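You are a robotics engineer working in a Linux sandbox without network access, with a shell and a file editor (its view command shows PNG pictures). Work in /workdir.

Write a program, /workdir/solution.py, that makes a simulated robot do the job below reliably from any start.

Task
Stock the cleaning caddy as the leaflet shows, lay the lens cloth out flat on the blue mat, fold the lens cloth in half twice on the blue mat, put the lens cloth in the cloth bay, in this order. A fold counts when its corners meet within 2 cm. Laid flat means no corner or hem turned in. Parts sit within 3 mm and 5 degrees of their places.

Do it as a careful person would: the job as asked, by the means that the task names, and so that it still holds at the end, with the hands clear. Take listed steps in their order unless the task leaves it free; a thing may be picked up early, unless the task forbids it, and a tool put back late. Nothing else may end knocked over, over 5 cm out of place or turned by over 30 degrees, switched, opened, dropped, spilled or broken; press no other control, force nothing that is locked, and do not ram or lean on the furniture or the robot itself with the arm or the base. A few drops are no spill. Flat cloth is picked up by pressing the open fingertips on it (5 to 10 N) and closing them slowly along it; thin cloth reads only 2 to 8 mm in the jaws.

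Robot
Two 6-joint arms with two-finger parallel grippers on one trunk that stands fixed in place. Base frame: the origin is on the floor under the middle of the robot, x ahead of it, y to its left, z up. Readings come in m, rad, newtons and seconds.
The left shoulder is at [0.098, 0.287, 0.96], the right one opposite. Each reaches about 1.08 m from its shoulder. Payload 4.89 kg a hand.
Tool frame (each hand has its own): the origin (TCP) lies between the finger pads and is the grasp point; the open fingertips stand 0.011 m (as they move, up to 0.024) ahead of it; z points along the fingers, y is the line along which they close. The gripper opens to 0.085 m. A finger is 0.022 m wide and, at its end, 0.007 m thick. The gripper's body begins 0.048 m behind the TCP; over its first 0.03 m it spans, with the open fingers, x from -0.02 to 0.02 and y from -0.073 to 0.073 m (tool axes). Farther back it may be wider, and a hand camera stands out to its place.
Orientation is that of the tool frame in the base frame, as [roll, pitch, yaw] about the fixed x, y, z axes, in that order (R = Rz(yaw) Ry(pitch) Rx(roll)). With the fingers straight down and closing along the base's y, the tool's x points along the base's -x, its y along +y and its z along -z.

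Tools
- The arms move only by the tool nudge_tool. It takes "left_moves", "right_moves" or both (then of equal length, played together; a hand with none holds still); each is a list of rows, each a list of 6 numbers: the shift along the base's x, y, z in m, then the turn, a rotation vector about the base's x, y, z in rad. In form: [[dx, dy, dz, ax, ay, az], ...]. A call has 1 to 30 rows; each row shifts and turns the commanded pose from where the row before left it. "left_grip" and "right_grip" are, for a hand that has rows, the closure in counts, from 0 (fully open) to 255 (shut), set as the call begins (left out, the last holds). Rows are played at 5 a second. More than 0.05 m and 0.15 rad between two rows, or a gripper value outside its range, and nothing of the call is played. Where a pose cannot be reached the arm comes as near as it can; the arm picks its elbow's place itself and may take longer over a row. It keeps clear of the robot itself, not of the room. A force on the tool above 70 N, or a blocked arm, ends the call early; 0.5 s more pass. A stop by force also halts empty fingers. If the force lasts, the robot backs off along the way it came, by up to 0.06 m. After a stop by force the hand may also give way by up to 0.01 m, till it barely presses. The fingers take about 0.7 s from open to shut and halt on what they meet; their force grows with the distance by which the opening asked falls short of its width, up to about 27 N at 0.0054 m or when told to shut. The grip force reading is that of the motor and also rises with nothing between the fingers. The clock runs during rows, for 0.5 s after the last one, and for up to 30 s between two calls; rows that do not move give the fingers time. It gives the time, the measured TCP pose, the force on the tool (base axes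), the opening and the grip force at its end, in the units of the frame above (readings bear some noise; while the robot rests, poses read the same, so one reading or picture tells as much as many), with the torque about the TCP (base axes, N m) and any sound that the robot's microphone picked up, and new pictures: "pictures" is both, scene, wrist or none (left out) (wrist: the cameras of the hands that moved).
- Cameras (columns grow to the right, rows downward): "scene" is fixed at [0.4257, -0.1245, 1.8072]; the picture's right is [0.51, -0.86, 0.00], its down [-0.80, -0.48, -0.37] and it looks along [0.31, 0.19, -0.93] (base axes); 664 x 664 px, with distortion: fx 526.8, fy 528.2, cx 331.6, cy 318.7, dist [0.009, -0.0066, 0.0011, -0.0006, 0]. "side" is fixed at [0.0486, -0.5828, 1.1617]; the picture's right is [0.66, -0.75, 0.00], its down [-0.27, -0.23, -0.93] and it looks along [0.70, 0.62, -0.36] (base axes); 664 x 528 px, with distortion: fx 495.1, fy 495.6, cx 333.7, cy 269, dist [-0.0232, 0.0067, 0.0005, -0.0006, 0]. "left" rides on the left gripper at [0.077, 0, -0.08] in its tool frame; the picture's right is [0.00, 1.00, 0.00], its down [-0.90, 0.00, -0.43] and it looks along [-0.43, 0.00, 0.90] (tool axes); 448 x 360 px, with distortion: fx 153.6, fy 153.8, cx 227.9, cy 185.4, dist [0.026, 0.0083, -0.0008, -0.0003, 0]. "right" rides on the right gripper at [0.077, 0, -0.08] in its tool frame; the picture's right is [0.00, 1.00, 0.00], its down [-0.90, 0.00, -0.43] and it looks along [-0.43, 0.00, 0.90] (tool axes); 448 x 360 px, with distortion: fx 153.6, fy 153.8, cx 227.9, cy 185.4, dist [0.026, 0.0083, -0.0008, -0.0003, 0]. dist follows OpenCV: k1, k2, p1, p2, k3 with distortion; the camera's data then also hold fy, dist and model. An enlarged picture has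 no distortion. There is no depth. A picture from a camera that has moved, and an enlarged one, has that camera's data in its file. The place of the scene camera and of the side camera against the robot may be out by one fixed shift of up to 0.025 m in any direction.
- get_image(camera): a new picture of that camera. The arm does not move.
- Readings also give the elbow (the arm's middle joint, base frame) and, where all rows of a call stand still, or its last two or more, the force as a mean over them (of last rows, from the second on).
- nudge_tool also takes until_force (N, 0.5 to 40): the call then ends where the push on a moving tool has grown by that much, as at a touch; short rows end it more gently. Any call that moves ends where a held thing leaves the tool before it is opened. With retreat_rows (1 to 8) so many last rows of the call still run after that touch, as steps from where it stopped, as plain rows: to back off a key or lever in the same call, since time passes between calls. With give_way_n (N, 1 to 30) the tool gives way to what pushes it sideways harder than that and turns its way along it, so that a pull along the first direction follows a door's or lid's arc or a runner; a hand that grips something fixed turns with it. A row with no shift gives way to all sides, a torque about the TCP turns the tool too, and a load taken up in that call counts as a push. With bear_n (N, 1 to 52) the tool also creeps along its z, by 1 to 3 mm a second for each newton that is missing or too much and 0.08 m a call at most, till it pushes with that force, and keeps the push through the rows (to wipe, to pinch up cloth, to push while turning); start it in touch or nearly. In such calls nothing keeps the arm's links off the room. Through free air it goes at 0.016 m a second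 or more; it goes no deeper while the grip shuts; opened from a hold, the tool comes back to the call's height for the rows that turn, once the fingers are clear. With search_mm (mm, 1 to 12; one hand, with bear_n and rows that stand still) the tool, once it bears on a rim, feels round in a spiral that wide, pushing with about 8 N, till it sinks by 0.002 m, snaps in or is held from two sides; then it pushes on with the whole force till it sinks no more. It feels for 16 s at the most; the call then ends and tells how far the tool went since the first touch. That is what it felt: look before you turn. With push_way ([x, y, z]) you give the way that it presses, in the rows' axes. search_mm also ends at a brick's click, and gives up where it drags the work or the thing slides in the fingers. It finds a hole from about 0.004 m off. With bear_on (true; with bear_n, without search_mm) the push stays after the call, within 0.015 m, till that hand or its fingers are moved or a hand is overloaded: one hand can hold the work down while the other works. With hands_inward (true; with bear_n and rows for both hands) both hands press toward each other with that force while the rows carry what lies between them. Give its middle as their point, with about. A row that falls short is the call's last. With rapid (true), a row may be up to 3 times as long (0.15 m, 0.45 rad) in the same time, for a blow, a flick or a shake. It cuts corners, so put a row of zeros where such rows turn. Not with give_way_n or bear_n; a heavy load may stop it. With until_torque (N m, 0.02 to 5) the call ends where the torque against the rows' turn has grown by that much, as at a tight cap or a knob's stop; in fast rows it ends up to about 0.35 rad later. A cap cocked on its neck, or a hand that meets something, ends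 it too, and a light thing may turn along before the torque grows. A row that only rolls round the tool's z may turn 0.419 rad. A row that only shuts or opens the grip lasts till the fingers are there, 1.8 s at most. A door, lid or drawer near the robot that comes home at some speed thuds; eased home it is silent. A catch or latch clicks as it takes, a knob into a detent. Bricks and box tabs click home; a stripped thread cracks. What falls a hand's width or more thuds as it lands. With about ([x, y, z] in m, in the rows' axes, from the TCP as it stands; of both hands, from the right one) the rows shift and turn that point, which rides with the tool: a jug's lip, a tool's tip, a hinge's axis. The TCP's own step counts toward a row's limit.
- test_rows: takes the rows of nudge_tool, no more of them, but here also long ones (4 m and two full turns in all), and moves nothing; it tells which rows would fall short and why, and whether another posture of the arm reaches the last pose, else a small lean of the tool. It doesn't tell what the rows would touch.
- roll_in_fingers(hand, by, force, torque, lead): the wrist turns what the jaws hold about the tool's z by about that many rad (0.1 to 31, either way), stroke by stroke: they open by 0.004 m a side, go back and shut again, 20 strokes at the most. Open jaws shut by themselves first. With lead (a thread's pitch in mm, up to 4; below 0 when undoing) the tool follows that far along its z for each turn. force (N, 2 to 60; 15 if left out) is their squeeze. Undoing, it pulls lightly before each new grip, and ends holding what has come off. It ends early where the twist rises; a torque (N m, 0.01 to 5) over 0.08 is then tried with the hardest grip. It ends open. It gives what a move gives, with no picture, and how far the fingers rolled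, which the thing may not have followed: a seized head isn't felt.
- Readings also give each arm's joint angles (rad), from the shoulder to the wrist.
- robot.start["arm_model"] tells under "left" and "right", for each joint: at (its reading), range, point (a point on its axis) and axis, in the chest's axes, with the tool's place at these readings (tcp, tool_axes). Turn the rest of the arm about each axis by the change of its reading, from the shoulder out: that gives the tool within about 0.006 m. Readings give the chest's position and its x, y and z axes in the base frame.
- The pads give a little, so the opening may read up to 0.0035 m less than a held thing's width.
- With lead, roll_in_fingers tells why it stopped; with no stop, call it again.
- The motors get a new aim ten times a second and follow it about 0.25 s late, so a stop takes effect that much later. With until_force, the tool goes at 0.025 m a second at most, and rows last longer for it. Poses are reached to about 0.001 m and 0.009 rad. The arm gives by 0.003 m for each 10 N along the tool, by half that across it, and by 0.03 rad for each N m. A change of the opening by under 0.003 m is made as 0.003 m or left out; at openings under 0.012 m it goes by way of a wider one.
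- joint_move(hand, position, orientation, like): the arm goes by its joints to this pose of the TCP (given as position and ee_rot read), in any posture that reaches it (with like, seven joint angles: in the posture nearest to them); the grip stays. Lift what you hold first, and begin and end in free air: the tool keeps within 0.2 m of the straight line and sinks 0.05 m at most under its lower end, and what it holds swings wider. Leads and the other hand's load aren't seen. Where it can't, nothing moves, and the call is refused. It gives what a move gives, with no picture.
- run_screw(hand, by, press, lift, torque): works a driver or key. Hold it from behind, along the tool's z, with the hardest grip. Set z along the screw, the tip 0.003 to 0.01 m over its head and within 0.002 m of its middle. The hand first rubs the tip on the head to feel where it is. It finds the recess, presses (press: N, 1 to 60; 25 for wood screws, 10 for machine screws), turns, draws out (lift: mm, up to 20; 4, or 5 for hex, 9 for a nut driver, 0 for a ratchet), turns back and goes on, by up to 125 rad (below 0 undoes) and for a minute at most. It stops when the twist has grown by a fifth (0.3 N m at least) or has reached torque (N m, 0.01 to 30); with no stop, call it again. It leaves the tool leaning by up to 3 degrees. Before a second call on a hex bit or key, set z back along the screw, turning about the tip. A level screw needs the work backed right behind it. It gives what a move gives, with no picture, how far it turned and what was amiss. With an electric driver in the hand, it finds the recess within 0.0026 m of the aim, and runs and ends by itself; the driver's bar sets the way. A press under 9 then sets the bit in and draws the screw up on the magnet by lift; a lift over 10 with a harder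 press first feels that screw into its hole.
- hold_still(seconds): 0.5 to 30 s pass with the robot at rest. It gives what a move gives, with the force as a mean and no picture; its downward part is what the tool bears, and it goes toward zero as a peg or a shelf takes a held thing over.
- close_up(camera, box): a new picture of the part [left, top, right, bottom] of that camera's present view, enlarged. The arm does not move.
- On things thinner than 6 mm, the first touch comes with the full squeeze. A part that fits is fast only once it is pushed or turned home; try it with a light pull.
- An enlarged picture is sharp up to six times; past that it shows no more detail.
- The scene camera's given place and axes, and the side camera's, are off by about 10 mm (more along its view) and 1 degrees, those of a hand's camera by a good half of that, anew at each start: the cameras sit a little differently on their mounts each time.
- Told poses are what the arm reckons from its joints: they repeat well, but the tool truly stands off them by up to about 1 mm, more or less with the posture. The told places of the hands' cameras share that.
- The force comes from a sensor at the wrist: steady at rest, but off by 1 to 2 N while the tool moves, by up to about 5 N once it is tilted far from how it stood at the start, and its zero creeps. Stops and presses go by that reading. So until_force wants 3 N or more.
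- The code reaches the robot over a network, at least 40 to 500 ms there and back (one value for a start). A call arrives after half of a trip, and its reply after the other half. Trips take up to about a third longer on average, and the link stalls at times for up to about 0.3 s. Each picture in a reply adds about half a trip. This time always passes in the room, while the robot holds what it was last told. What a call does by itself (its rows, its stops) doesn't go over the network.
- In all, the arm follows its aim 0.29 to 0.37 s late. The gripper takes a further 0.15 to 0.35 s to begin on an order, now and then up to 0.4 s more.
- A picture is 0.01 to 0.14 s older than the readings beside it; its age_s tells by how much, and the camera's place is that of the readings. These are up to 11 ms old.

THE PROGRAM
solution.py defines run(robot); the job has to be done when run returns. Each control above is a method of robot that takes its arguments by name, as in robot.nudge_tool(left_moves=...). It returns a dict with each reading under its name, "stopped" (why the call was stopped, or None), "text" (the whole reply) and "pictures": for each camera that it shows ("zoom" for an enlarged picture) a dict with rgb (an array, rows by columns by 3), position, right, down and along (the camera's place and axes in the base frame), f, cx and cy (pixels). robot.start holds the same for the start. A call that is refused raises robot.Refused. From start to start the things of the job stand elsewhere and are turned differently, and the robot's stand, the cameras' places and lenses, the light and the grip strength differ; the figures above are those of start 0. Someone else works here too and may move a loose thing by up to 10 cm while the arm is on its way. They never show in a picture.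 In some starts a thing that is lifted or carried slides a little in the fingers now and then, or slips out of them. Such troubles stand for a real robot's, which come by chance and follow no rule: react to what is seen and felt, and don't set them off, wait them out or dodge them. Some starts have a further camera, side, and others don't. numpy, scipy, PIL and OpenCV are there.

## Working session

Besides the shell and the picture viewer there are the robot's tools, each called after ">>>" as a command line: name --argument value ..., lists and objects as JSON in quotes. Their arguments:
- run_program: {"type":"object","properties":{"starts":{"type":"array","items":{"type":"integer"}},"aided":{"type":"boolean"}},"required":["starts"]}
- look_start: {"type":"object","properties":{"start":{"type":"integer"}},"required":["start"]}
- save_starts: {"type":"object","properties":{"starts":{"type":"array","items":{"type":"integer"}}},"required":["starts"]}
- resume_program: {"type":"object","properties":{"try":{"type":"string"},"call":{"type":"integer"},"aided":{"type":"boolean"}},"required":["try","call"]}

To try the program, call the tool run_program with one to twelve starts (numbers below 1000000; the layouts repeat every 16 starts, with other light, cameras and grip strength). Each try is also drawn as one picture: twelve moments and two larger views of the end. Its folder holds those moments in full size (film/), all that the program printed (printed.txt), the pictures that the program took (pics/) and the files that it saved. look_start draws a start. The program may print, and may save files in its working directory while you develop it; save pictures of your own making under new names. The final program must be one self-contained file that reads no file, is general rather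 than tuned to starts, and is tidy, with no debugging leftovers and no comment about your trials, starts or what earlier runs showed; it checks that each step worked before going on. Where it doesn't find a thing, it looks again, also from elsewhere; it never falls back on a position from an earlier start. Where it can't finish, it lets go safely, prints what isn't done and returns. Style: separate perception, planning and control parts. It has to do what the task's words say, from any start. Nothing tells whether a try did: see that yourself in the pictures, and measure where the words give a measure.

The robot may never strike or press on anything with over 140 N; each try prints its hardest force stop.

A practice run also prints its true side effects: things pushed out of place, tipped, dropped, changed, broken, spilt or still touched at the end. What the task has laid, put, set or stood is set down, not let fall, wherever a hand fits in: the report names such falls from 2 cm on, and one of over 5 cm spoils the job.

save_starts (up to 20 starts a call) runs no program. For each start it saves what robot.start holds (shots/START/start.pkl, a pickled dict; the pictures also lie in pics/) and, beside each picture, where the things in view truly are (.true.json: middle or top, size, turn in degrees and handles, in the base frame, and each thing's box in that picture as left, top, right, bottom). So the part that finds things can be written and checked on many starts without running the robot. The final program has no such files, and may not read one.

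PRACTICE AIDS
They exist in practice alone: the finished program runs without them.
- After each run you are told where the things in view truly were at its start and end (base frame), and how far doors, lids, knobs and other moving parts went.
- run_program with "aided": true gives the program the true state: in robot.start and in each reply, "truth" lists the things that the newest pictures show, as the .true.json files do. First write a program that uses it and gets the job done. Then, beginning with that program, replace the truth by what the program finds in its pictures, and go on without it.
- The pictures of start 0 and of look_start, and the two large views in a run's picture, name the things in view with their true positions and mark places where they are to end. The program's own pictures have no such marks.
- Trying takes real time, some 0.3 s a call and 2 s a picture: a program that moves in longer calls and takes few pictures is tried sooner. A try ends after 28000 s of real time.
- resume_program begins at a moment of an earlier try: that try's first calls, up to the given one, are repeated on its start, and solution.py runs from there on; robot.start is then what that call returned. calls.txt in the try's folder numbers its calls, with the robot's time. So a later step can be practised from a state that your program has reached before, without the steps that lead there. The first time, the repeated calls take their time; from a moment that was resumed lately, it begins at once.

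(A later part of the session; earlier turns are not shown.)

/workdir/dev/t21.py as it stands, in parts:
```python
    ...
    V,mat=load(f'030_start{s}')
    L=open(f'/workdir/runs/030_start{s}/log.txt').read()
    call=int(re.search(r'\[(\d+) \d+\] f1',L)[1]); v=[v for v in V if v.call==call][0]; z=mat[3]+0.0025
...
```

```bash
cd /workdir && cat src/f_parts.py; cat /tmp/dry5.py; ls /tmp/*.py; cat fake.py /tmp/fake.py 2>/dev/null
```

```text
# ---------------------------------------------------------------- perception: the parts

SURE = 0.45     # the least score of a true match


@dataclass
class Part:
    kind: Kind
    foot: np.ndarray
    axes: np.ndarray = field(default_factory=lambda: np.eye(3))
    score: float = 0.0

    def ring(self, height, radius, count=32):
        if self.kind.length:
            corners = rectangle(0, 0, (2 * radius, self.kind.length), height)
            points = np.vstack([np.linspace(a, b, count // 4, False) for a, b in zip(corners, np.roll(corners, -1, axis=0))])
        else:
            points = circle(0, 0, radius, height, count)
        return self.foot + points @ self.axes.T

    def pieces(self):
        return [(colour, np.vstack([self.ring(*ring) for ring in rings])) for colour, rings in self.kind.pieces]

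    def skin(self, step):
        """Points on the part's side and top, and the outward direction at each."""
        profile = np.array([ring for _, rings in self.kind.pieces for ring in rings] + [(self.kind.height, 0.001)])
        lengths = np.r_[0, np.cumsum(norm(np.diff(profile, axis=0)))]
        marks = np.arange(0, lengths[-1], step)
        points = np.array([self.ring(*ring, 48) for ring in zip(*(np.interp(marks, lengths, c) for c in profile.T))])
        normals = np.cross(np.roll(points, -1, axis=1) - np.roll(points, 1, axis=1), np.gradient(points, axis=0))
        return points.reshape(-1, 3), unit(normals).reshape(-1, 3)

    @property
    def middle(self):
        return self.foot + self.axes[:, 2] * self.kind.height / 2

    @property
    def bottom(self):
        return min(points[:, 2].min() for _, points in self.pieces())

    @property
    def upright(self):
        return self.axes[2, 2] > 0.9

    def distance(self, points):
        """How far points lie outside the part."""
        x, y, z = np.moveaxis((points - self.foot) @ self.axes, -1, 0)
        gaps = []
        for _, rings in self.kind.pieces:
            radius = max(radius for _, radius in rings)
            aside = np.maximum(abs(x) - radius, abs(y) - self.kind.length / 2) if self.kind.length else np.hypot(x, y) - radius
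            beyond = np.maximum(rings[0][0] - z, z - rings[-1][0])
            gaps.append(np.where((aside > 0) & (beyond > 0), np.hypot(aside, beyond), np.maximum(aside, beyond)))
        return np.min(gaps, axis=0)

    def in_frame(self, pose):
        """The part in the tool frame of a hand in this pose."""
        return Part(self.kind, (self.foot - pose.position) @ pose.axes, pose.axes.T @ self.axes)

    def carried(self, pose):
        """The part, given in the tool frame, with the hand in this pose."""
        return Part(self.kind, pose.position + pose.axes @ self.foot, pose.axes @ self.axes)

    def moved(self, twist, middle=None):
        """The part after a shift and a turn about a point, or about its foot."""
        middle = self.foot if middle is None else middle
        return Part(self.kind, middle + twist[:3] + turn(twist[3:]) @ (self.foot - middle), turn(twist[3:]) @ self.axes)


def drawing(part, view):
    """The part's pieces as the view sees them, farthest first: colour, outline in space, outline in the picture."""
    pieces = part.pieces()
    if (view.place - part.foot) @ part.axes[:, 2] < 0:
        pieces.reverse()
    drawn = []
    for colour, points in pieces:
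        pixels = view.pixel(points).astype(np.float32)
        hull = cv2.convexHull(pixels, returnPoints=False)[:, 0]
        drawn.append((colour, points[hull], pixels[hull]))
    return drawn


def covered(pixels, hull, margin=0.3):
    sides = np.roll(hull, -1, axis=0) - hull
    ways = pixels[:, None] - hull
    return np.all(sides[:, 0] * ways[..., 1] - sides[:, 1] * ways[..., 0] > -margin * norm(sides), axis=1)


def visible_outline(part, view):
    """Points and directions of the edges between the part's colours and round it."""
    drawn, points, directions = drawing(part, view), [], []
    for k, (colour, outline, hull) in enumerate(drawn):
        spots, ways = spread_along(outline, hull, 0.003 * view.scale(part.foot))
        pixels = view.pixel(spots)
        free = np.ones(len(spots), bool)
        for j, (other, _, other_hull) in enumerate(drawn):
            if j > k or (j < k and other == colour):
                free &= ~covered(pixels, other_hull, 0.3 if j > k else -0.5)
        points.append(spots[free])
        directions.append(ways[free])
    return np.vstack(points), np.vstack(directions)


def spread_along(outline, pixels, step):
    """Points of a closed outline that lie `step` pixels apart in the picture, and its direction there."""
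    lengths = np.r_[0, np.cumsum(norm(np.roll(pixels, -1, axis=0) - pixels))]
    marks = np.arange(step / 2, lengths[-1], step)
    side = np.searchsorted(lengths, marks) - 1
    ways = np.roll(outline, -1, axis=0)[side] - outline[side]
    return outline[side] + ways * ((marks - lengths[side]) / np.diff(lengths)[side])[:, None], unit(ways)


def paint(part, view):
    """Pixels spread over the part, and the colour that each should have."""
    drawn = drawing(part, view)
    corners = np.vstack([hull for _, _, hull in drawn])
    step = 0.0025 * view.scale(part.foot)
    low, high = corners.min(axis=0), corners.max(axis=0)
    pixels = np.stack(np.meshgrid(*(np.arange(a, b, step) for a, b in zip(low, high))), axis=-1).reshape(-1, 2)
    colours = np.full(len(pixels), "", object)
    for colour, _, hull in drawn:
        colours[covered(pixels, hull)] = colour
    keep = colours != ""
    return pixels[keep], colours[keep]


def match_colours(part, view, reach):
    """The part at the place within reach where the picture has its colours best, with that as its score."""
    pixels, colours = paint(part, view)
    middle = part.foot + part.axes[:, 2] * part.kind.height * 0.7
    steps = np.linspace(-reach, reach, 2 * int(np.ceil(reach / 0.0035)) + 1)
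    shifts = np.stack(np.meshgrid(steps, steps, [0.0]), axis=-1).reshape(-1, 3)
    offsets = view.pixel(middle + shifts) - view.pixel(middle)
    scores, total = np.zeros(len(shifts)), 1e-9
    for colour in set(colours):
        own = pixels[colours == colour]
        weight = np.sqrt(len(own))
        own = own[::len(own) // 50 + 1] + offsets[:, None]
        scores += weight * (view.sample(own, view.likeness(colour)) * view.shows(own)).mean(axis=1)
        total += weight
    best = scores.argmax()
    return Part(part.kind, part.foot + shifts[best], part.axes, scores[best] / total)


def locate(guess, view, reach):
    """The part near a guess, by its colours and then its edges; the score is high only where both fit."""
    part = match_colours(guess, view, reach) if reach > 0.005 else guess
    turns = part.kind.length or not part.upright
    motions = np.eye(6)[[0, 1, 5] if turns else [0, 1]]
    for share in (1.0, 0.3):
        twist, support = align(view, *visible_outline(part, view), part.foot, motions,
                               share * np.array([0.006, 0.006, 0.15])[:len(motions)])
        part = part.moved(twist)
    part.score = support * match_colours(part, view, 0.0).score
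    return part


def colour_spots(view, colour, width, count):
    """The pixels round which a colour stands out most in patches of about that width."""
    likeness = cv2.resize(view.likeness(colour), None, fx=0.5, fy=0.5, interpolation=cv2.INTER_AREA)
    spots = cv2.GaussianBlur(likeness, (0, 0), width / 8) - cv2.GaussianBlur(likeness, (0, 0), width / 3)
    peaks = np.argwhere((spots == cv2.dilate(spots, np.ones((int(width / 2) | 1,) * 2))) & (spots > 0.06))
    return peaks[np.argsort(-spots[tuple(peaks.T)])[:count], ::-1] * 2 + 0.5


def attitudes(kind, lying):
    """The turns in which a part can rest, each with the height of its foot's middle over the floor."""
    if not lying:
        return [(about_z(yaw), 0.0) for yaw in (np.arange(12) * np.pi / 12 if kind.length else [0.0])]
    on_side = turn([0, np.pi / 2, 0])
    rests = [(on_side, kind.radius)] + [(on_side @ about_z(np.pi / 2), kind.length / 2)] * bool(kind.length)
    return [(about_z(yaw) @ axes, lift) for axes, lift in rests for yaw in np.arange(24) * np.pi / 12]


def search(kind, view, floor, allowed, lying=False):
    """The best match for a part anywhere in the view where `allowed` holds, or None."""
    width = 0.03 * view.scale(view.on_plane(view.size / 2, floor))
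    marks = {colour: (rings[0][0] + rings[-1][0]) / 2 if lying else rings[-1][0] - 0.004
             for colour, rings in kind.pieces if colour not in ("metal", "glass")}
    rough = []
    for colour, height in marks.items():
        spots = [spot for spot in colour_spots(view, colour, width, 20)
                 if allowed(view.on_plane(spot, floor + (kind.radius if lying else height)))]
        for spot in spots[:8 // len(marks) + 2]:
            guesses = [Part(kind, view.on_plane(spot, floor + lift + height * axes[2, 2]) - height * axes[:, 2], axes)
                       for axes, lift in attitudes(kind, lying)]
            rough += sorted((match_colours(guess, view, 0.025) for guess in guesses), key=worst_last)[:1 + 2 * lying]
            if colour == "white" and not lying:
                rough.append(match_colours(guesses[0], view, 0.0))
    found = [locate(part, view, 0.005) for part in sorted(rough, key=worst_last)[:10 + 6 * lying] if part.score > 0.4]
    return min((part for part in found if allowed(part.middle)), key=worst_last, default=None)


def worst_last(match):
    return -match.score


def clear_of_fingers(points, view):
    """Which points a hand's camera sees past its fingers."""
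    points, eye = ((place - view.hand.position) @ view.hand.axes for place in (points, view.place))
    _, y, z = (eye + (points - eye) * ((eye[0] - FINGER / 2) / (eye[0] - points[:, :1]))).T
    return (points[:, 0] > FINGER / 2) | (z > TIP + 0.002) | (abs(y) < view.hand.opening / 2 - 0.001)


def slippage(part, before, after):
    """How a part has moved in the fingers between two views of its hand.

    `part` is as it stood in the first view. Gives it in the tool frame; the score tells how well its place is known.
    """
    points, normals = part.skin(0.0012)
    points = points[(np.sum(normals * unit(before.place - points), axis=1) > 0.3) & clear_of_fingers(points, before)
                    & before.shows(before.pixel(points))]
    points = points[::len(points) // 700 + 1]
    outline = visible_outline(part, before)[0]
    outline = outline[clear_of_fingers(outline, before) & before.shows(before.pixel(outline))]
    closing, along = before.hand.axes[:, 1], part.axes[:, 2]
    motions = np.array([np.r_[np.cross(closing, along), 0, 0, 0], np.r_[along, 0, 0, 0], np.r_[0, 0, 0, closing]])
    carry = after.hand.axes @ before.hand.axes.T

    def pattern(view, pixels, blur):
        values = view.sample(pixels, view.detail(blur, 0.004 * view.scale(view.hand.position)))
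        values = values - values.mean(axis=-2, keepdims=True)
        return values / np.sqrt(np.sum(values ** 2 + 0.02 ** 2, axis=(-2, -1), keepdims=True))

    def scores(amounts, blur):
        twists = amounts @ motions
        turns = carry @ turn(twists[:, 3:])
        on_skin, on_outline = (after.pixel((spots - before.hand.position) @ turns.transpose(0, 2, 1)
                                           + (after.hand.position + twists[:, :3] @ carry.T)[:, None])
                               for spots in (points, outline))
        alike = np.sum(pattern(after, on_skin, blur) * pattern(before, before.pixel(points), blur), axis=(1, 2))
        return (alike + after.sample(on_outline, after.steepness(blur)).mean(axis=1)) / 2 - 4 * abs(amounts[:, 0])

    def grid(*ranges):
        return np.array(list(product(*ranges)))

    rough = grid(np.arange(-3, 4) * 0.002, np.arange(-14, 2) * 0.002, np.arange(-8, 9) * 0.06)
    guesses = np.vstack([rough[np.argsort(-scores(rough, 4.0))[:8]], np.zeros(3)])
    for share, blur in ((0.5, 2.5), (0.5, 2.5), (0.25, 1.5), (0.25, 1.5), (0.12, 1.5)):
        nearby = guesses[:, None] + share * grid(*[range(-2, 3)] * 3) * [0.002, 0.002, 0.06]
        merits = scores(nearby.reshape(-1, 3), blur).reshape(len(guesses), -1)
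        guesses = nearby[np.arange(len(guesses)), merits.argmax(axis=1)]
    best, merit = guesses[merits.max(axis=1).argmax()], merits.max()
    if merit < scores(grid([-0.0004, 0, 0.0004], [-0.001, 0, 0.001], [-0.01, 0, 0.01]), 1.5).max() + 0.06:
        best = np.zeros(3)
    return replace(part.moved(best @ motions, before.hand.position).in_frame(before.hand), score=merit)


import sys,os; sys.path.insert(0,'/workdir'); os.chdir('/tmp/dry_start1')
from fake import *
exec(open('/workdir/solution.py').read())
R=sys.argv[1]; f=Fake(R); S=[v for v in f.V if v['camera']=='scene']; PAR.update(BASE); f.cur=S[-1]
b=Body(Spy(f)); bench=Bench(b); bench.mat=pickle.load(open(f'/workdir/runs/{R}/views.pkl','rb'))['mat']; b.mounts['scene'][:]=S[-1]['mount']
bench.edge=-0.2203; b.view('scene'); bench.look_for_caddy(); print(bench.mat,bench.caddy.pose)
def synth(pts):
    pts=np.array(pts,float); P=Plan.__new__(Plan); P.origin=np.array([0.4,-0.6,0.745]); P.rgb=np.zeros((900,1400,3))
    c=((pts-P.origin[:2])*1000).astype(np.int32); m=cv2.fillPoly(np.zeros((900,1400),np.uint8),[c[:,::-1].copy()],1)
    return Cloth(P,blobs(m>0,100)[0][:,::-1])
def rect(x0,x1,y0,y1): return synth([(x0,y0),(x1,y0),(x1,y1),(x0,y1)])
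Q=[]; CUR=[None]
def look_at_cloth(bench,layers=1):
    CUR[0]=Q.pop(0) if Q else CUR[0]; return CUR[0]
def find_cloth(v,z): return CUR[0]
Cloth.unmoved=lambda *a:True; cloth_share=lambda *a:0
def show(tag):
    print(tag,f.t); 
    for p,R_ in f.trace:
        P={h:Pose(p[h],0) for h in p}
        print('  ',np.round(p['left'],3),np.round(p['right'],3),np.round(R_['left'][:,2],2),np.round(R_['right'][:,2],2))
    f.trace.clear(); f.t=0
_n=f.nudge_tool; W=[9,0]
def nt(**k):
    r=_n(**k); b.note(r); P={h:b.pose(h) for h in HANDS}; W[0]=min(W[0],arms_apart(P)); W[1]=max(W[1],*[stretch(h,P[h]) for h in P]); return r
f.nudge_tool=nt
def rep(tag,v=0):
    if v: show(tag)
    print(tag,'t %.0f apart %.3f stretch %.3f'%(f.t,*W)); W[:]=9,0; f.trace.clear(); f.t=0
log=lambda *a: builtins.print(*a) if 'smoothed' in str(a[0]) else None
save=lambda *a:0
for M in ((0.868,-0.125),(0.818,0.025)):
  bench.mat[:2]=M; mx,my=M
  for sm in (S1,S2,S3,S4):
   PAR['sm']=sm
   for sl in (1,-1):
    flat=rect(mx-.155,mx+.14,my-.145,my+.145); CUR[0]=flat; b.park()
    smooth(bench,flat,sl); print('  end',[round(b.pose(h).yaw,2) for h in HANDS],[b.tip(h)-[mx,my,0] for h in HANDS]); b.park(); rep('smooth')
bench.caddy.pose[:]=(mx-0.045,my-0.2,-np.pi/2); PAR['let']=(0.035,0.085)
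top=Span(bench.point(-0.1,0,0.2),np.pi/2,0.11,np.array([-np.pi*1.25,np.pi/4]),-0.3,np.array([0.2,0.2])); b.move({h:[p] for h,p in top.poses().items()},{h:0.005 for h in HANDS})
holds=lambda *a:True
lay_in_bay(bench,top); rep('bay',1); CUR[0]=rect(mx-0.185,mx-0.035,my-0.275,my-0.125)
after(bench,'v'); rep('v',1); after(bench,'p'); rep('p')
/tmp/dry.py
/tmp/dry2.py
/tmp/dry3.py
/tmp/dry4.py
/tmp/dry5.py
/tmp/f.py
/tmp/g.py
/tmp/m1.py
/tmp/r.py
/tmp/st.py
/tmp/t1.py
/tmp/t2.py
/tmp/t3.py
/tmp/t4.py
/tmp/tr.py
"""kinematic dry run: from fake import *"""
import pickle,numpy as np,os
from scipy.spatial.transform import Rotation as R
class Fake:
    class Refused(Exception): pass
    def __init__(s,run):
        s.V=pickle.load(open(f'/workdir/runs/{run}/views.pkl','rb'))['views']; s.p={'left':np.array([.42,.5,1.05]),'right':np.array([.42,-.5,1.05])}
        s.R={h:np.diag([-1.,1,-1]) for h in s.p}; s.o={h:.085 for h in s.p}; s.t=0; s.cur=None; s.start=s.reply(); s.trace=[]
    def reply(s,**k):
        d=dict(clock=s.t,stopped=None,text='',**k)
        for h in s.p: d.update({h+'_position':s.p[h].tolist(),h+'_ee_rot':R.from_matrix(s.R[h]).as_euler('xyz').tolist(),h+'_opening':s.o[h],h+'_force':[0,0,0]})
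        if s.cur: d['truth']=list(s.cur['truth'].values())
        return d
    def nudge_tool(s,**k):
        n=0
        for h in s.p:
            rows=k.get(h+'_moves') or []; n=max(n,len(rows)); assert len(rows)<=30; f=3 if k.get('rapid') else 1
            for r in rows:
                r=np.array(r); assert np.linalg.norm(r[:3])<=.05*f and np.linalg.norm(r[3:])<=.15*f+(0.27 if abs(r[3:5]).max()<1e-3 else 0),r
                s.p[h]=s.p[h]+r[:3]; s.R[h]=R.from_rotvec(r[3:]).as_matrix()@s.R[h]
            if h+'_grip' in k: assert rows; s.o[h]=max(.0035,.085*(1-k[h+'_grip']/255))
        assert n; s.t+=n*.2+.8; s.trace.append((dict(s.p),dict(s.R))); return s.reply()
    def pic(s,camera):
        return s.cur if s.cur and s.cur['camera']==camera else next(v for v in s.V if v['camera']==camera)
    def get_image(s,camera): return s.reply(pictures={camera:s.pic(camera)})
    def close_up(s,camera,box): return s.reply(pictures={'zoom':s.pic(camera)})
```

```bash
cd /workdir && cp -r src src_c17 && grep -H "r1 spread\|smoothed" runs/05[01]_*/log.txt | sed 's/runs\///; s/\/log.txt//' | cut -c1-170 | head -80; grep -H "GAP f1" runs/05[01]_*/log.txt | sed 's/runs\///; s/\/log.txt//' | cut -c1-120
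```

```text
050_start64:[100 177] r1 spread 0.904 open 0.97 chords [0.28  0.285 0.288 0.291] size [0.298 0.32 ] flat False
050_start64:[118 215] r1 spread 0.876 open 0.93 chords [0.281 0.286 0.274 0.277] size [0.287 0.299] flat False
050_start64:[136 254] r1 spread 0.806 open 0.86 chords [0.268 0.278 0.254 0.265] size [0.281 0.291] flat False
050_start64:[154 288] r1 spread 0.870 open 0.92 chords [0.278 0.273 0.25  0.292] size [0.293 0.304] flat False
050_start64:[173 332] r1 spread 0.904 open 0.97 chords [0.286 0.295 0.282 0.274] size [0.296 0.309] flat False
050_start64:[191 373] r1 spread 0.885 open 0.94 chords [0.287 0.267 0.27  0.291] size [0.293 0.298] flat False
050_start64:[209 412] r1 spread 0.895 open 0.96 chords [0.284 0.289 0.279 0.289] size [0.302 0.302] flat False
050_start66:[112 177] r1 spread 0.875 open 0.94 chords [0.287 0.259 0.293 0.289] size [0.29  0.311] flat False
050_start66:[130 211] r1 spread 0.907 open 0.96 chords [0.28  0.293 0.298 0.274] size [0.295 0.305] flat False
050_start66:[144 234] r1 spread 0.865 open 0.92 chords [0.27  0.278 0.28  0.283] size [0.298 0.299] flat False
050_start66:[162 268] r1 spread 0.832 open 0.89 chords [0.276 0.293 0.281 0.265] size [0.282 0.301] flat False
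050_start66:[176 292] r1 spread 0.782 open 0.84 chords [0.263 0.272 0.284 0.268] size [0.286 0.294] flat False
050_start66:[194 325] r1 spread 0.832 open 0.89 chords [0.273 0.295 0.282 0.27 ] size [0.287 0.3  ] flat False
050_start66:[212 365] r1 spread 0.872 open 0.93 chords [0.292 0.281 0.294 0.271] size [0.293 0.299] flat False
050_start66:[230 402] r1 spread 0.865 open 0.92 chords [0.276 0.274 0.276 0.268] size [0.294 0.3  ] flat False
050_start67:[124 244] r1 spread 0.873 open 0.93 chords [0.279 0.271 0.294 0.292] size [0.293 0.316] flat False
050_start67:[142 287] r1 spread 0.882 open 0.94 chords [0.279 0.297 0.281 0.277] size [0.288 0.306] flat False
050_start67:[156 312] r1 spread 0.875 open 0.92 chords [0.271 0.283 0.273 0.278] size [0.297 0.299] flat False
050_start67:[174 354] r1 spread 0.882 open 0.94 chords [0.282 0.296 0.28  0.275] size [0.293 0.305] flat False
050_start67:[188 386] r1 spread 0.865 open 0.91 chords [0.267 0.285 0.277 0.277] size [0.29  0.311] flat False
050_start67:[206 427] r1 spread 0.845 open 0.91 chords [0.282 0.295 0.28  0.275] size [0.285 0.309] flat False
050_start68:[104 173] r1 spread 0.932 open 0.98 chords [0.286 0.286 0.294 0.293] size [0.302 0.313] flat True
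050_start69:[116 239] r1 spread 0.925 open 0.98 chords [0.286 0.285 0.294 0.295] size [0.299 0.31 ] flat True
050_start70:[112 222] r1 spread 0.945 open 1.0 chords [0.297 0.283 0.29  0.295] size [0.304 0.313] flat True
050_start71:[108 203] r1 spread 0.945 open 1.0 chords [0.299 0.291 0.291 0.293] size [0.303 0.313] flat True
050_start72:[109 198] r1 spread 0.937 open 1.0 chords [0.3   0.289 0.295 0.291] size [0.301 0.317] flat True
050_start72:[127 238] r1 spread 0.884 open 0.94 chords [0.278 0.299 0.279 0.278] size [0.292 0.305] flat False
050_start72:[145 279] r1 spread 0.853 open 0.9 chords [0.282 0.275 0.267 0.277] size [0.293 0.3  ] flat False
050_start72:[163 317] r1 spread 0.837 open 0.89 chords [0.281 0.285 0.266 0.27 ] size [0.289 0.299] flat False
050_start72:[181 357] r1 spread 0.893 open 0.94 chords [0.29  0.276 0.291 0.281] size [0.296 0.298] flat False
050_start72:[199 398] r1 spread 0.895 open 0.96 chords [0.261 0.275 0.28  0.287] size [0.295 0.307] flat False
050_start73:[173 361] r1 spread 0.776 open 0.82 chords [0.266 0.277 0.275 0.289] size [0.288 0.301] flat False
050_start73:[191 400] r1 spread 0.912 open 0.96 chords [0.286 0.299 0.274 0.291] size [0.294 0.308] flat False
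050_start74:[125 211] r1 spread 0.717 open 0.79 chords [0.259 0.229 0.299 0.269] size [0.274 0.301] flat False
050_start74:[143 247] r1 spread 0.899 open 0.96 chords [0.293 0.268 0.281 0.285] size [0.298 0.306] flat False
050_start74:[161 282] r1 spread 0.922 open 0.98 chords [0.292 0.294 0.277 0.281] size [0.302 0.304] flat True
050_start75:[166 362] r1 spread 0.777 open 0.83 chords [0.291 0.256 0.26  0.283] size [0.294 0.295] flat False
050_start75:[184 402] r1 spread 0.878 open 0.93 chords [0.275 0.296 0.264 0.276] size [0.292 0.302] flat False
050_start75:[198 429] r1 spread 0.835 open 0.89 chords [0.27  0.275 0.269 0.288] size [0.285 0.302] flat False
050_start76:[125 223] r1 spread 0.858 open 0.91 chords [0.277 0.267 0.287 0.296] size [0.293 0.313] flat False
050_start76:[143 262] r1 spread 0.882 open 0.95 chords [0.288 0.289 0.266 0.287] size [0.298 0.304] flat False
050_start76:[161 304] r1 spread 0.897 open 0.95 chords [0.291 0.282 0.286 0.299] size [0.294 0.311] flat False
050_start76:[179 341] r1 spread 0.872 open 0.93 chords [0.287 0.298 0.265 0.288] size [0.293 0.301] flat False
050_start76:[197 380] r1 spread 0.894 open 0.95 chords [0.288 0.284 0.289 0.301] size [0.294 0.313] flat False
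050_start76:[215 415] r1 spread 0.896 open 0.96 chords [0.29  0.297 0.265 0.286] size [0.299 0.304] flat False
051_start77:[100 199] r1 spread 0.922 open 0.98 chords [0.291 0.277 0.289 0.293] size [0.298 0.311] flat True
051_start77:   smoothed -1 [array([ 16.1, -15.7,   1.1]), array([-18.3,  16.5,   6. ])] [0.0, 0.2]
051_start77:[202 418] r1 spread 0.802 open 0.86 chords [0.271 0.275 0.279 0.282] size [0.282 0.301] flat False
051_start77:   smoothed -1 [array([ 1.6, -1.8,  3.3]), array([-5.1,  6.8,  3.9])] [0.0, 0.3]
051_start77:[231 480] r1 spread 0.748 open 0.81 chords [0.25  0.263 0.254 0.27 ] size [0.274 0.287] flat False
051_start79:[108 214] r1 spread 0.951 open 1.0 chords [0.295 0.286 0.293 0.291] size [0.305 0.316] flat True
051_start79:   smoothed -1 [array([ 3.5, -3.3,  5.3]), array([-2.2,  2.6,  4.1])] [0.0, 0.2]
051_start79:[123 250] r1 spread 0.945 open 1.0 chords [0.292 0.282 0.295 0.292] size [0.305 0.31 ] flat True
051_start79:   smoothed 1 [array([-3.2,  0.1,  5. ]), array([3.4, 4. , 5.8])] [0.56, 0.0]
051_start79:[138 278] r1 spread 0.954 open 1.0 chords [0.293 0.288 0.295 0.294] size [0.307 0.317] flat True
051_start80:[104 207] r1 spread 0.929 open 0.99 chords [0.281 0.289 0.297 0.293] size [0.298 0.316] flat True
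051_start80:   smoothed -1 [array([ 1.3, -2.9,  4. ]), array([-2. ,  2.1,  3.3])] [0.0, 0.08]
051_start80:[115 230] r1 spread 0.911 open 0.97 chords [0.281 0.294 0.293 0.289] size [0.297 0.303] flat False
051_start80:   smoothed 1 [array([-3.6, -3.3,  5.4]), array([3.1, 2.6, 3.8])] [0.28, 0.0]
051_start80:[126 251] r1 spread 0.924 open 0.99 chords [0.283 0.299 0.297 0.294] size [0.302 0.317] flat True
051_start81:[112 240] r1 spread 0.934 open 0.99 chords [0.296 0.272 0.293 0.28 ] size [0.301 0.315] flat False
051_start81:   smoothed -1 [array([-0.1, -0.3,  0.7]), array([-2.2,  1.3,  3.4])] [0.0, 0.08]
051_start81:[125 267] r1 spread 0.892 open 0.93 chords [0.292 0.282 0.28  0.281] size [0.299 0.307] flat False
051_start81:[128 270] r1 spread 0.892 open 0.93 chords [0.29  0.283 0.28  0.281] size [0.299 0.307] flat False
051_start81:[146 314] r1 spread 0.763 open 0.81 chords [0.279 0.256 0.24  0.255] size [0.263 0.291] flat False
051_start81:[160 341] r1 spread 0.755 open 0.81 chords [0.273 0.27  0.261 0.257] size [0.275 0.281] flat False
051_start81:[178 388] r1 spread 0.854 open 0.9 chords [0.287 0.26  0.278 0.292] size [0.294 0.303] flat False
051_start81:   smoothed -1 [array([ 0.5, -1.5,  2.1]), array([ 0.9, -0.2,  0.2])] [0.0, 0.08]
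051_start81:[191 415] r1 spread 0.848 open 0.9 chords [0.283 0.259 0.284 0.296] size [0.295 0.32 ] flat False
051_start81:   smoothed 1 [array([-2.6, -1.2,  3.6]), array([ 1.9, -0.1,  0.5])] [0.56, 0.0]
051_start81:[204 443] r1 spread 0.852 open 0.9 chords [0.279 0.262 0.284 0.284] size [0.294 0.298] flat False
051_start81:[222 486] r1 spread 0.859 open 0.92 chords [0.276 0.301 0.274 0.271] size [0.289 0.302] flat False
051_start81:   smoothed -1 [array([ 1.9, -1.8,  3.1]), array([-0.6,  1.3,  3.3])] [0.0, 0.0]
051_start81:[235 513] r1 spread 0.902 open 0.97 chords [0.276 0.292 0.29  0.283] size [0.299 0.312] flat False
051_start82:[104 182] r1 spread 0.915 open 0.98 chords [0.293 0.287 0.282 0.291] size [0.302 0.303] flat True
051_start82:   smoothed -1 [array([ 1.8, -2.7,  3.3]), array([-1.5,  2.1,  3.9])] [0.0, 0.56]
051_start82:[115 203] r1 spread 0.836 open 0.89 chords [0.296 0.294 0.255 0.274] size [0.3   0.301] flat False
051_start82:[133 242] r1 spread 0.856 open 0.9 chords [0.285 0.289 0.272 0.266] size [0.287 0.29 ] flat False
051_start82:   smoothed -1 [array([ 16.9, -19.5,   2.3]), array([-18.8,  20.1,   5. ])] [0.0, 0.44]
051_start83:[112 196] r1 spread 0.884 open 0.95 chords [0.293 0.283 0.268 0.277] size [0.293 0.32 ] flat False
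050_start68:GAP f1   D-A ( -1  -3   4) C-B (  0   5   5)
050_start69:GAP f1   D-A (  5  -5   0) C-B ( -1   7  -2)
050_start70:GAP f1   D-A (  4   1   8) C-B (  1   4   1)
050_start71:GAP f1   D-A (  8  -2   3) C-B ( -1  -3  10)
050_start74:GAP f1   D-A (288 -23  12) C-B (294 -41  -2)
051_start79:GAP f1   D-A (  4  -1   5) C-B ( -4   5   2)
051_start80:GAP f1   D-A (  9   7   2) C-B (  3   3  15)
051_start83:GAP f1   D-A ( -8  15   4) C-B ( -2 -15  -6)
051_start84:GAP f1   D-A (  0  -5   5) C-B (  5  17  -3)
051_start85:GAP f1   D-A (  9  -2  14) C-B (  1   7 -11)
051_start87:GAP f1   D-A (-290  -1   0) C-B (-293   7 -16)
051_start88:GAP f1   D-A (  6  18 -13) C-B (  0  -6  -7)
051_start88:GAP f1   D-A (  6  18 -13) C-B (  0  -6  -7)
```

```bash
cd /workdir && ls runs/051_start80 | head -50; head -c 1500 runs/051_start80/calls.txt; echo; grep -H "GAP" runs/051_start8[05]/log.txt | cut -c1-170; nproc
```

```text
calls.txt
film
film.png
log.txt
pics
printed.txt
solution.py
t12f2.png
t13f2.png
t15f2.png
t1x.png
t2r1.png
t3r1.png
t4r1.png
t5f1.png
t7f2.png
t8f2.png
t9f2.png
views.pkl
w10k1.png
w11rel.png
w14relv.png
w16relp.png
w6f2o.png
1 0.2 s get_image
2 0.7 s get_image
3 1.2 s get_image
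4 3.0 s nudge_tool
5 3.3 s get_image
6 5.3 s nudge_tool
7 7.0 s nudge_tool
8 8.6 s nudge_tool
9 10.1 s nudge_tool
10 12.0 s nudge_tool
11 14.4 s nudge_tool
12 15.9 s nudge_tool
13 17.4 s nudge_tool
14 19.4 s nudge_tool
15 21.8 s nudge_tool
16 23.6 s nudge_tool
17 25.5 s nudge_tool
18 27.6 s nudge_tool
19 30.0 s nudge_tool
20 31.8 s nudge_tool
21 33.3 s nudge_tool
22 35.5 s nudge_tool
23 35.8 s get_image
24 36.3 s close_up
25 39.8 s nudge_tool
26 40.1 s get_image
27 40.6 s get_image
28 44.1 s nudge_tool
29 44.5 s get_image
30 44.9 s get_image
31 48.4 s nudge_tool
32 48.8 s get_image
33 49.2 s get_image
34 53.1 s nudge_tool
35 53.4 s get_image
36 54.2 s close_up
37 55.6 s nudge_tool
38 55.9 s get_image
39 56.6 s close_up
40 60.4 s nudge_tool
41 60.7 s get_image
42 62.6 s nudge_tool
43 64.8 s nudge_tool
44 66.4 s nudge_tool
45 67.9 s nudge_tool
46 76.6 s nudge_tool
47 78.0 s nudge_tool
48 79.5 s nudge_tool
49 80.7 s nudge_tool
50 82.4 s nudge_tool
51 85.9 s nudge_tool
52 86.2 s get_image
53 87.0 s close_up
54 88.4 s nudge_tool
55 88.7 s get_image
56 89.2 s close_up
57 94.6 s nudge_tool
58 94.9 s close_up
59 97.0 s nudge_tool
60 97.3 s close_up
61 99.2 s nudge_tool
62 99.5 s close_up
63 101.2 s nudge_tool
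64 101.5 s close_up
65 103.2 s nudge_tool
66 104.7 s nudge_tool
67 106.2 s nudge_tool
68 112.2 s nudge_tool
69 118.1 s nudge_tool
70 120.1 s nudge_tool
71 121.4 s nudge_tool
72 127.3 s nudge_tool
73 133.3 s nudge_tool
74 134.
runs/051_start80/log.txt:GAP r1   D-A (-301 -10   0) C-B (-288 -25   1)
runs/051_start80/log.txt:GAP r1   D-A (-296 -11   0) C-B (-283 -22   1)
runs/051_start80/log.txt:GAP r1   D-A (-298 -24  -3) C-B (-288 -28   2)
runs/051_start80/log.txt:GAP f1   D-A (  9   7   2) C-B (  3   3  15)
runs/051_start80/log.txt:GAP pull D-A (  4  -5  -1) C-B (  2   3  15)
runs/051_start80/log.txt:GAP f2   rel B: C (  1  -2   5) D ( -2 -16  10) A (  1 -13  10) zB 1 max xy 16 xyz 19
runs/051_start80/log.txt:GAP f2   rel B: C (  1  -2   5) D ( -2 -16  10) A (  1 -13  10) zB 1 max xy 16 xyz 19
runs/051_start80/log.txt:GAP f2   rel B: C (  1  -2   5) D ( -2 -16  10) A (  1 -13  10) zB 1 max xy 16 xyz 19
runs/051_start80/log.txt:GAP hang rel B: C ( -5  -4  14) D (  0 -10  21) A (-14  -3  38) zB 198 max xy 16 xyz 41
runs/051_start80/log.txt:GAP held rel B: C ( -1  -6  17) D (  6 -12  22) A ( -5  -5  41) zB 10 max xy 13 xyz 42
runs/051_start80/log.txt:GAP rel  rel B: C (  5  -8  12) D (  8 -14  15) A ( 12  -7  35) zB 4 max xy 16 xyz 38
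runs/051_start80/log.txt:GAP f2   rel B: C (  5  -8  12) D (  8 -14  15) A ( 12  -7  35) zB 4 max xy 16 xyz 38
runs/051_start80/log.txt:GAP f2   rel B: C (  5  -8  12) D (  8 -14  15) A ( 12  -7  35) zB 4 max xy 16 xyz 38
runs/051_start80/log.txt:GAP fu v rel B: C ( -3 -11   4) D (  0 -20   6) A ( 12  -9  19) zB 4 max xy 20 xyz 24
runs/051_start80/log.txt:GAP f2   rel B: C ( -3 -11   4) D (  0 -20   6) A ( 12  -9  19) zB 4 max xy 20 xyz 24
runs/051_start80/log.txt:GAP fu p rel B: C ( -4 -11   3) D (  0 -20   6) A ( 12 -10  13) zB 4 max xy 20 xyz 21
runs/051_start85/log.txt:GAP r1   D-A (-288  -3  -8) C-B (-279 -15   0)
runs/051_start85/log.txt:GAP r1   D-A (-275  -6  -7) C-B (-271  -6   0)
runs/051_start85/log.txt:GAP r1   D-A (-291 -31  -5) C-B (-271 -16   0)
runs/051_start85/log.txt:GAP r1   D-A (-299 -25  -4) C-B (-280 -19   0)
runs/051_start85/log.txt:GAP r1   D-A (-292   7  -6) C-B (-263 -10   0)
runs/051_start85/log.txt:GAP r1   D-A (-296 -22  -5) C-B (-270 -21   1)
runs/051_start85/log.txt:GAP f1   D-A (  9  -2  14) C-B (  1   7 -11)
runs/051_start85/log.txt:GAP pull D-A (  3   0  -1) C-B (  2   6 -11)
runs/051_start85/log.txt:GAP f2   rel B: C (  4   3  -2) D ( -5  -2   0) A ( -4  -2   6) zB 11 max xy 10 xyz 12
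runs/051_start85/log.txt:GAP f2   rel B: C (  4   3  -2) D ( -5  -2   0) A ( -4  -2   6) zB 11 max xy 10 xyz 12
runs/051_start85/log.txt:GAP f2   rel B: C (  4   3  -2) D ( -5  -2   0) A ( -4  -2   6) zB 11 max xy 10 xyz 12
2
```

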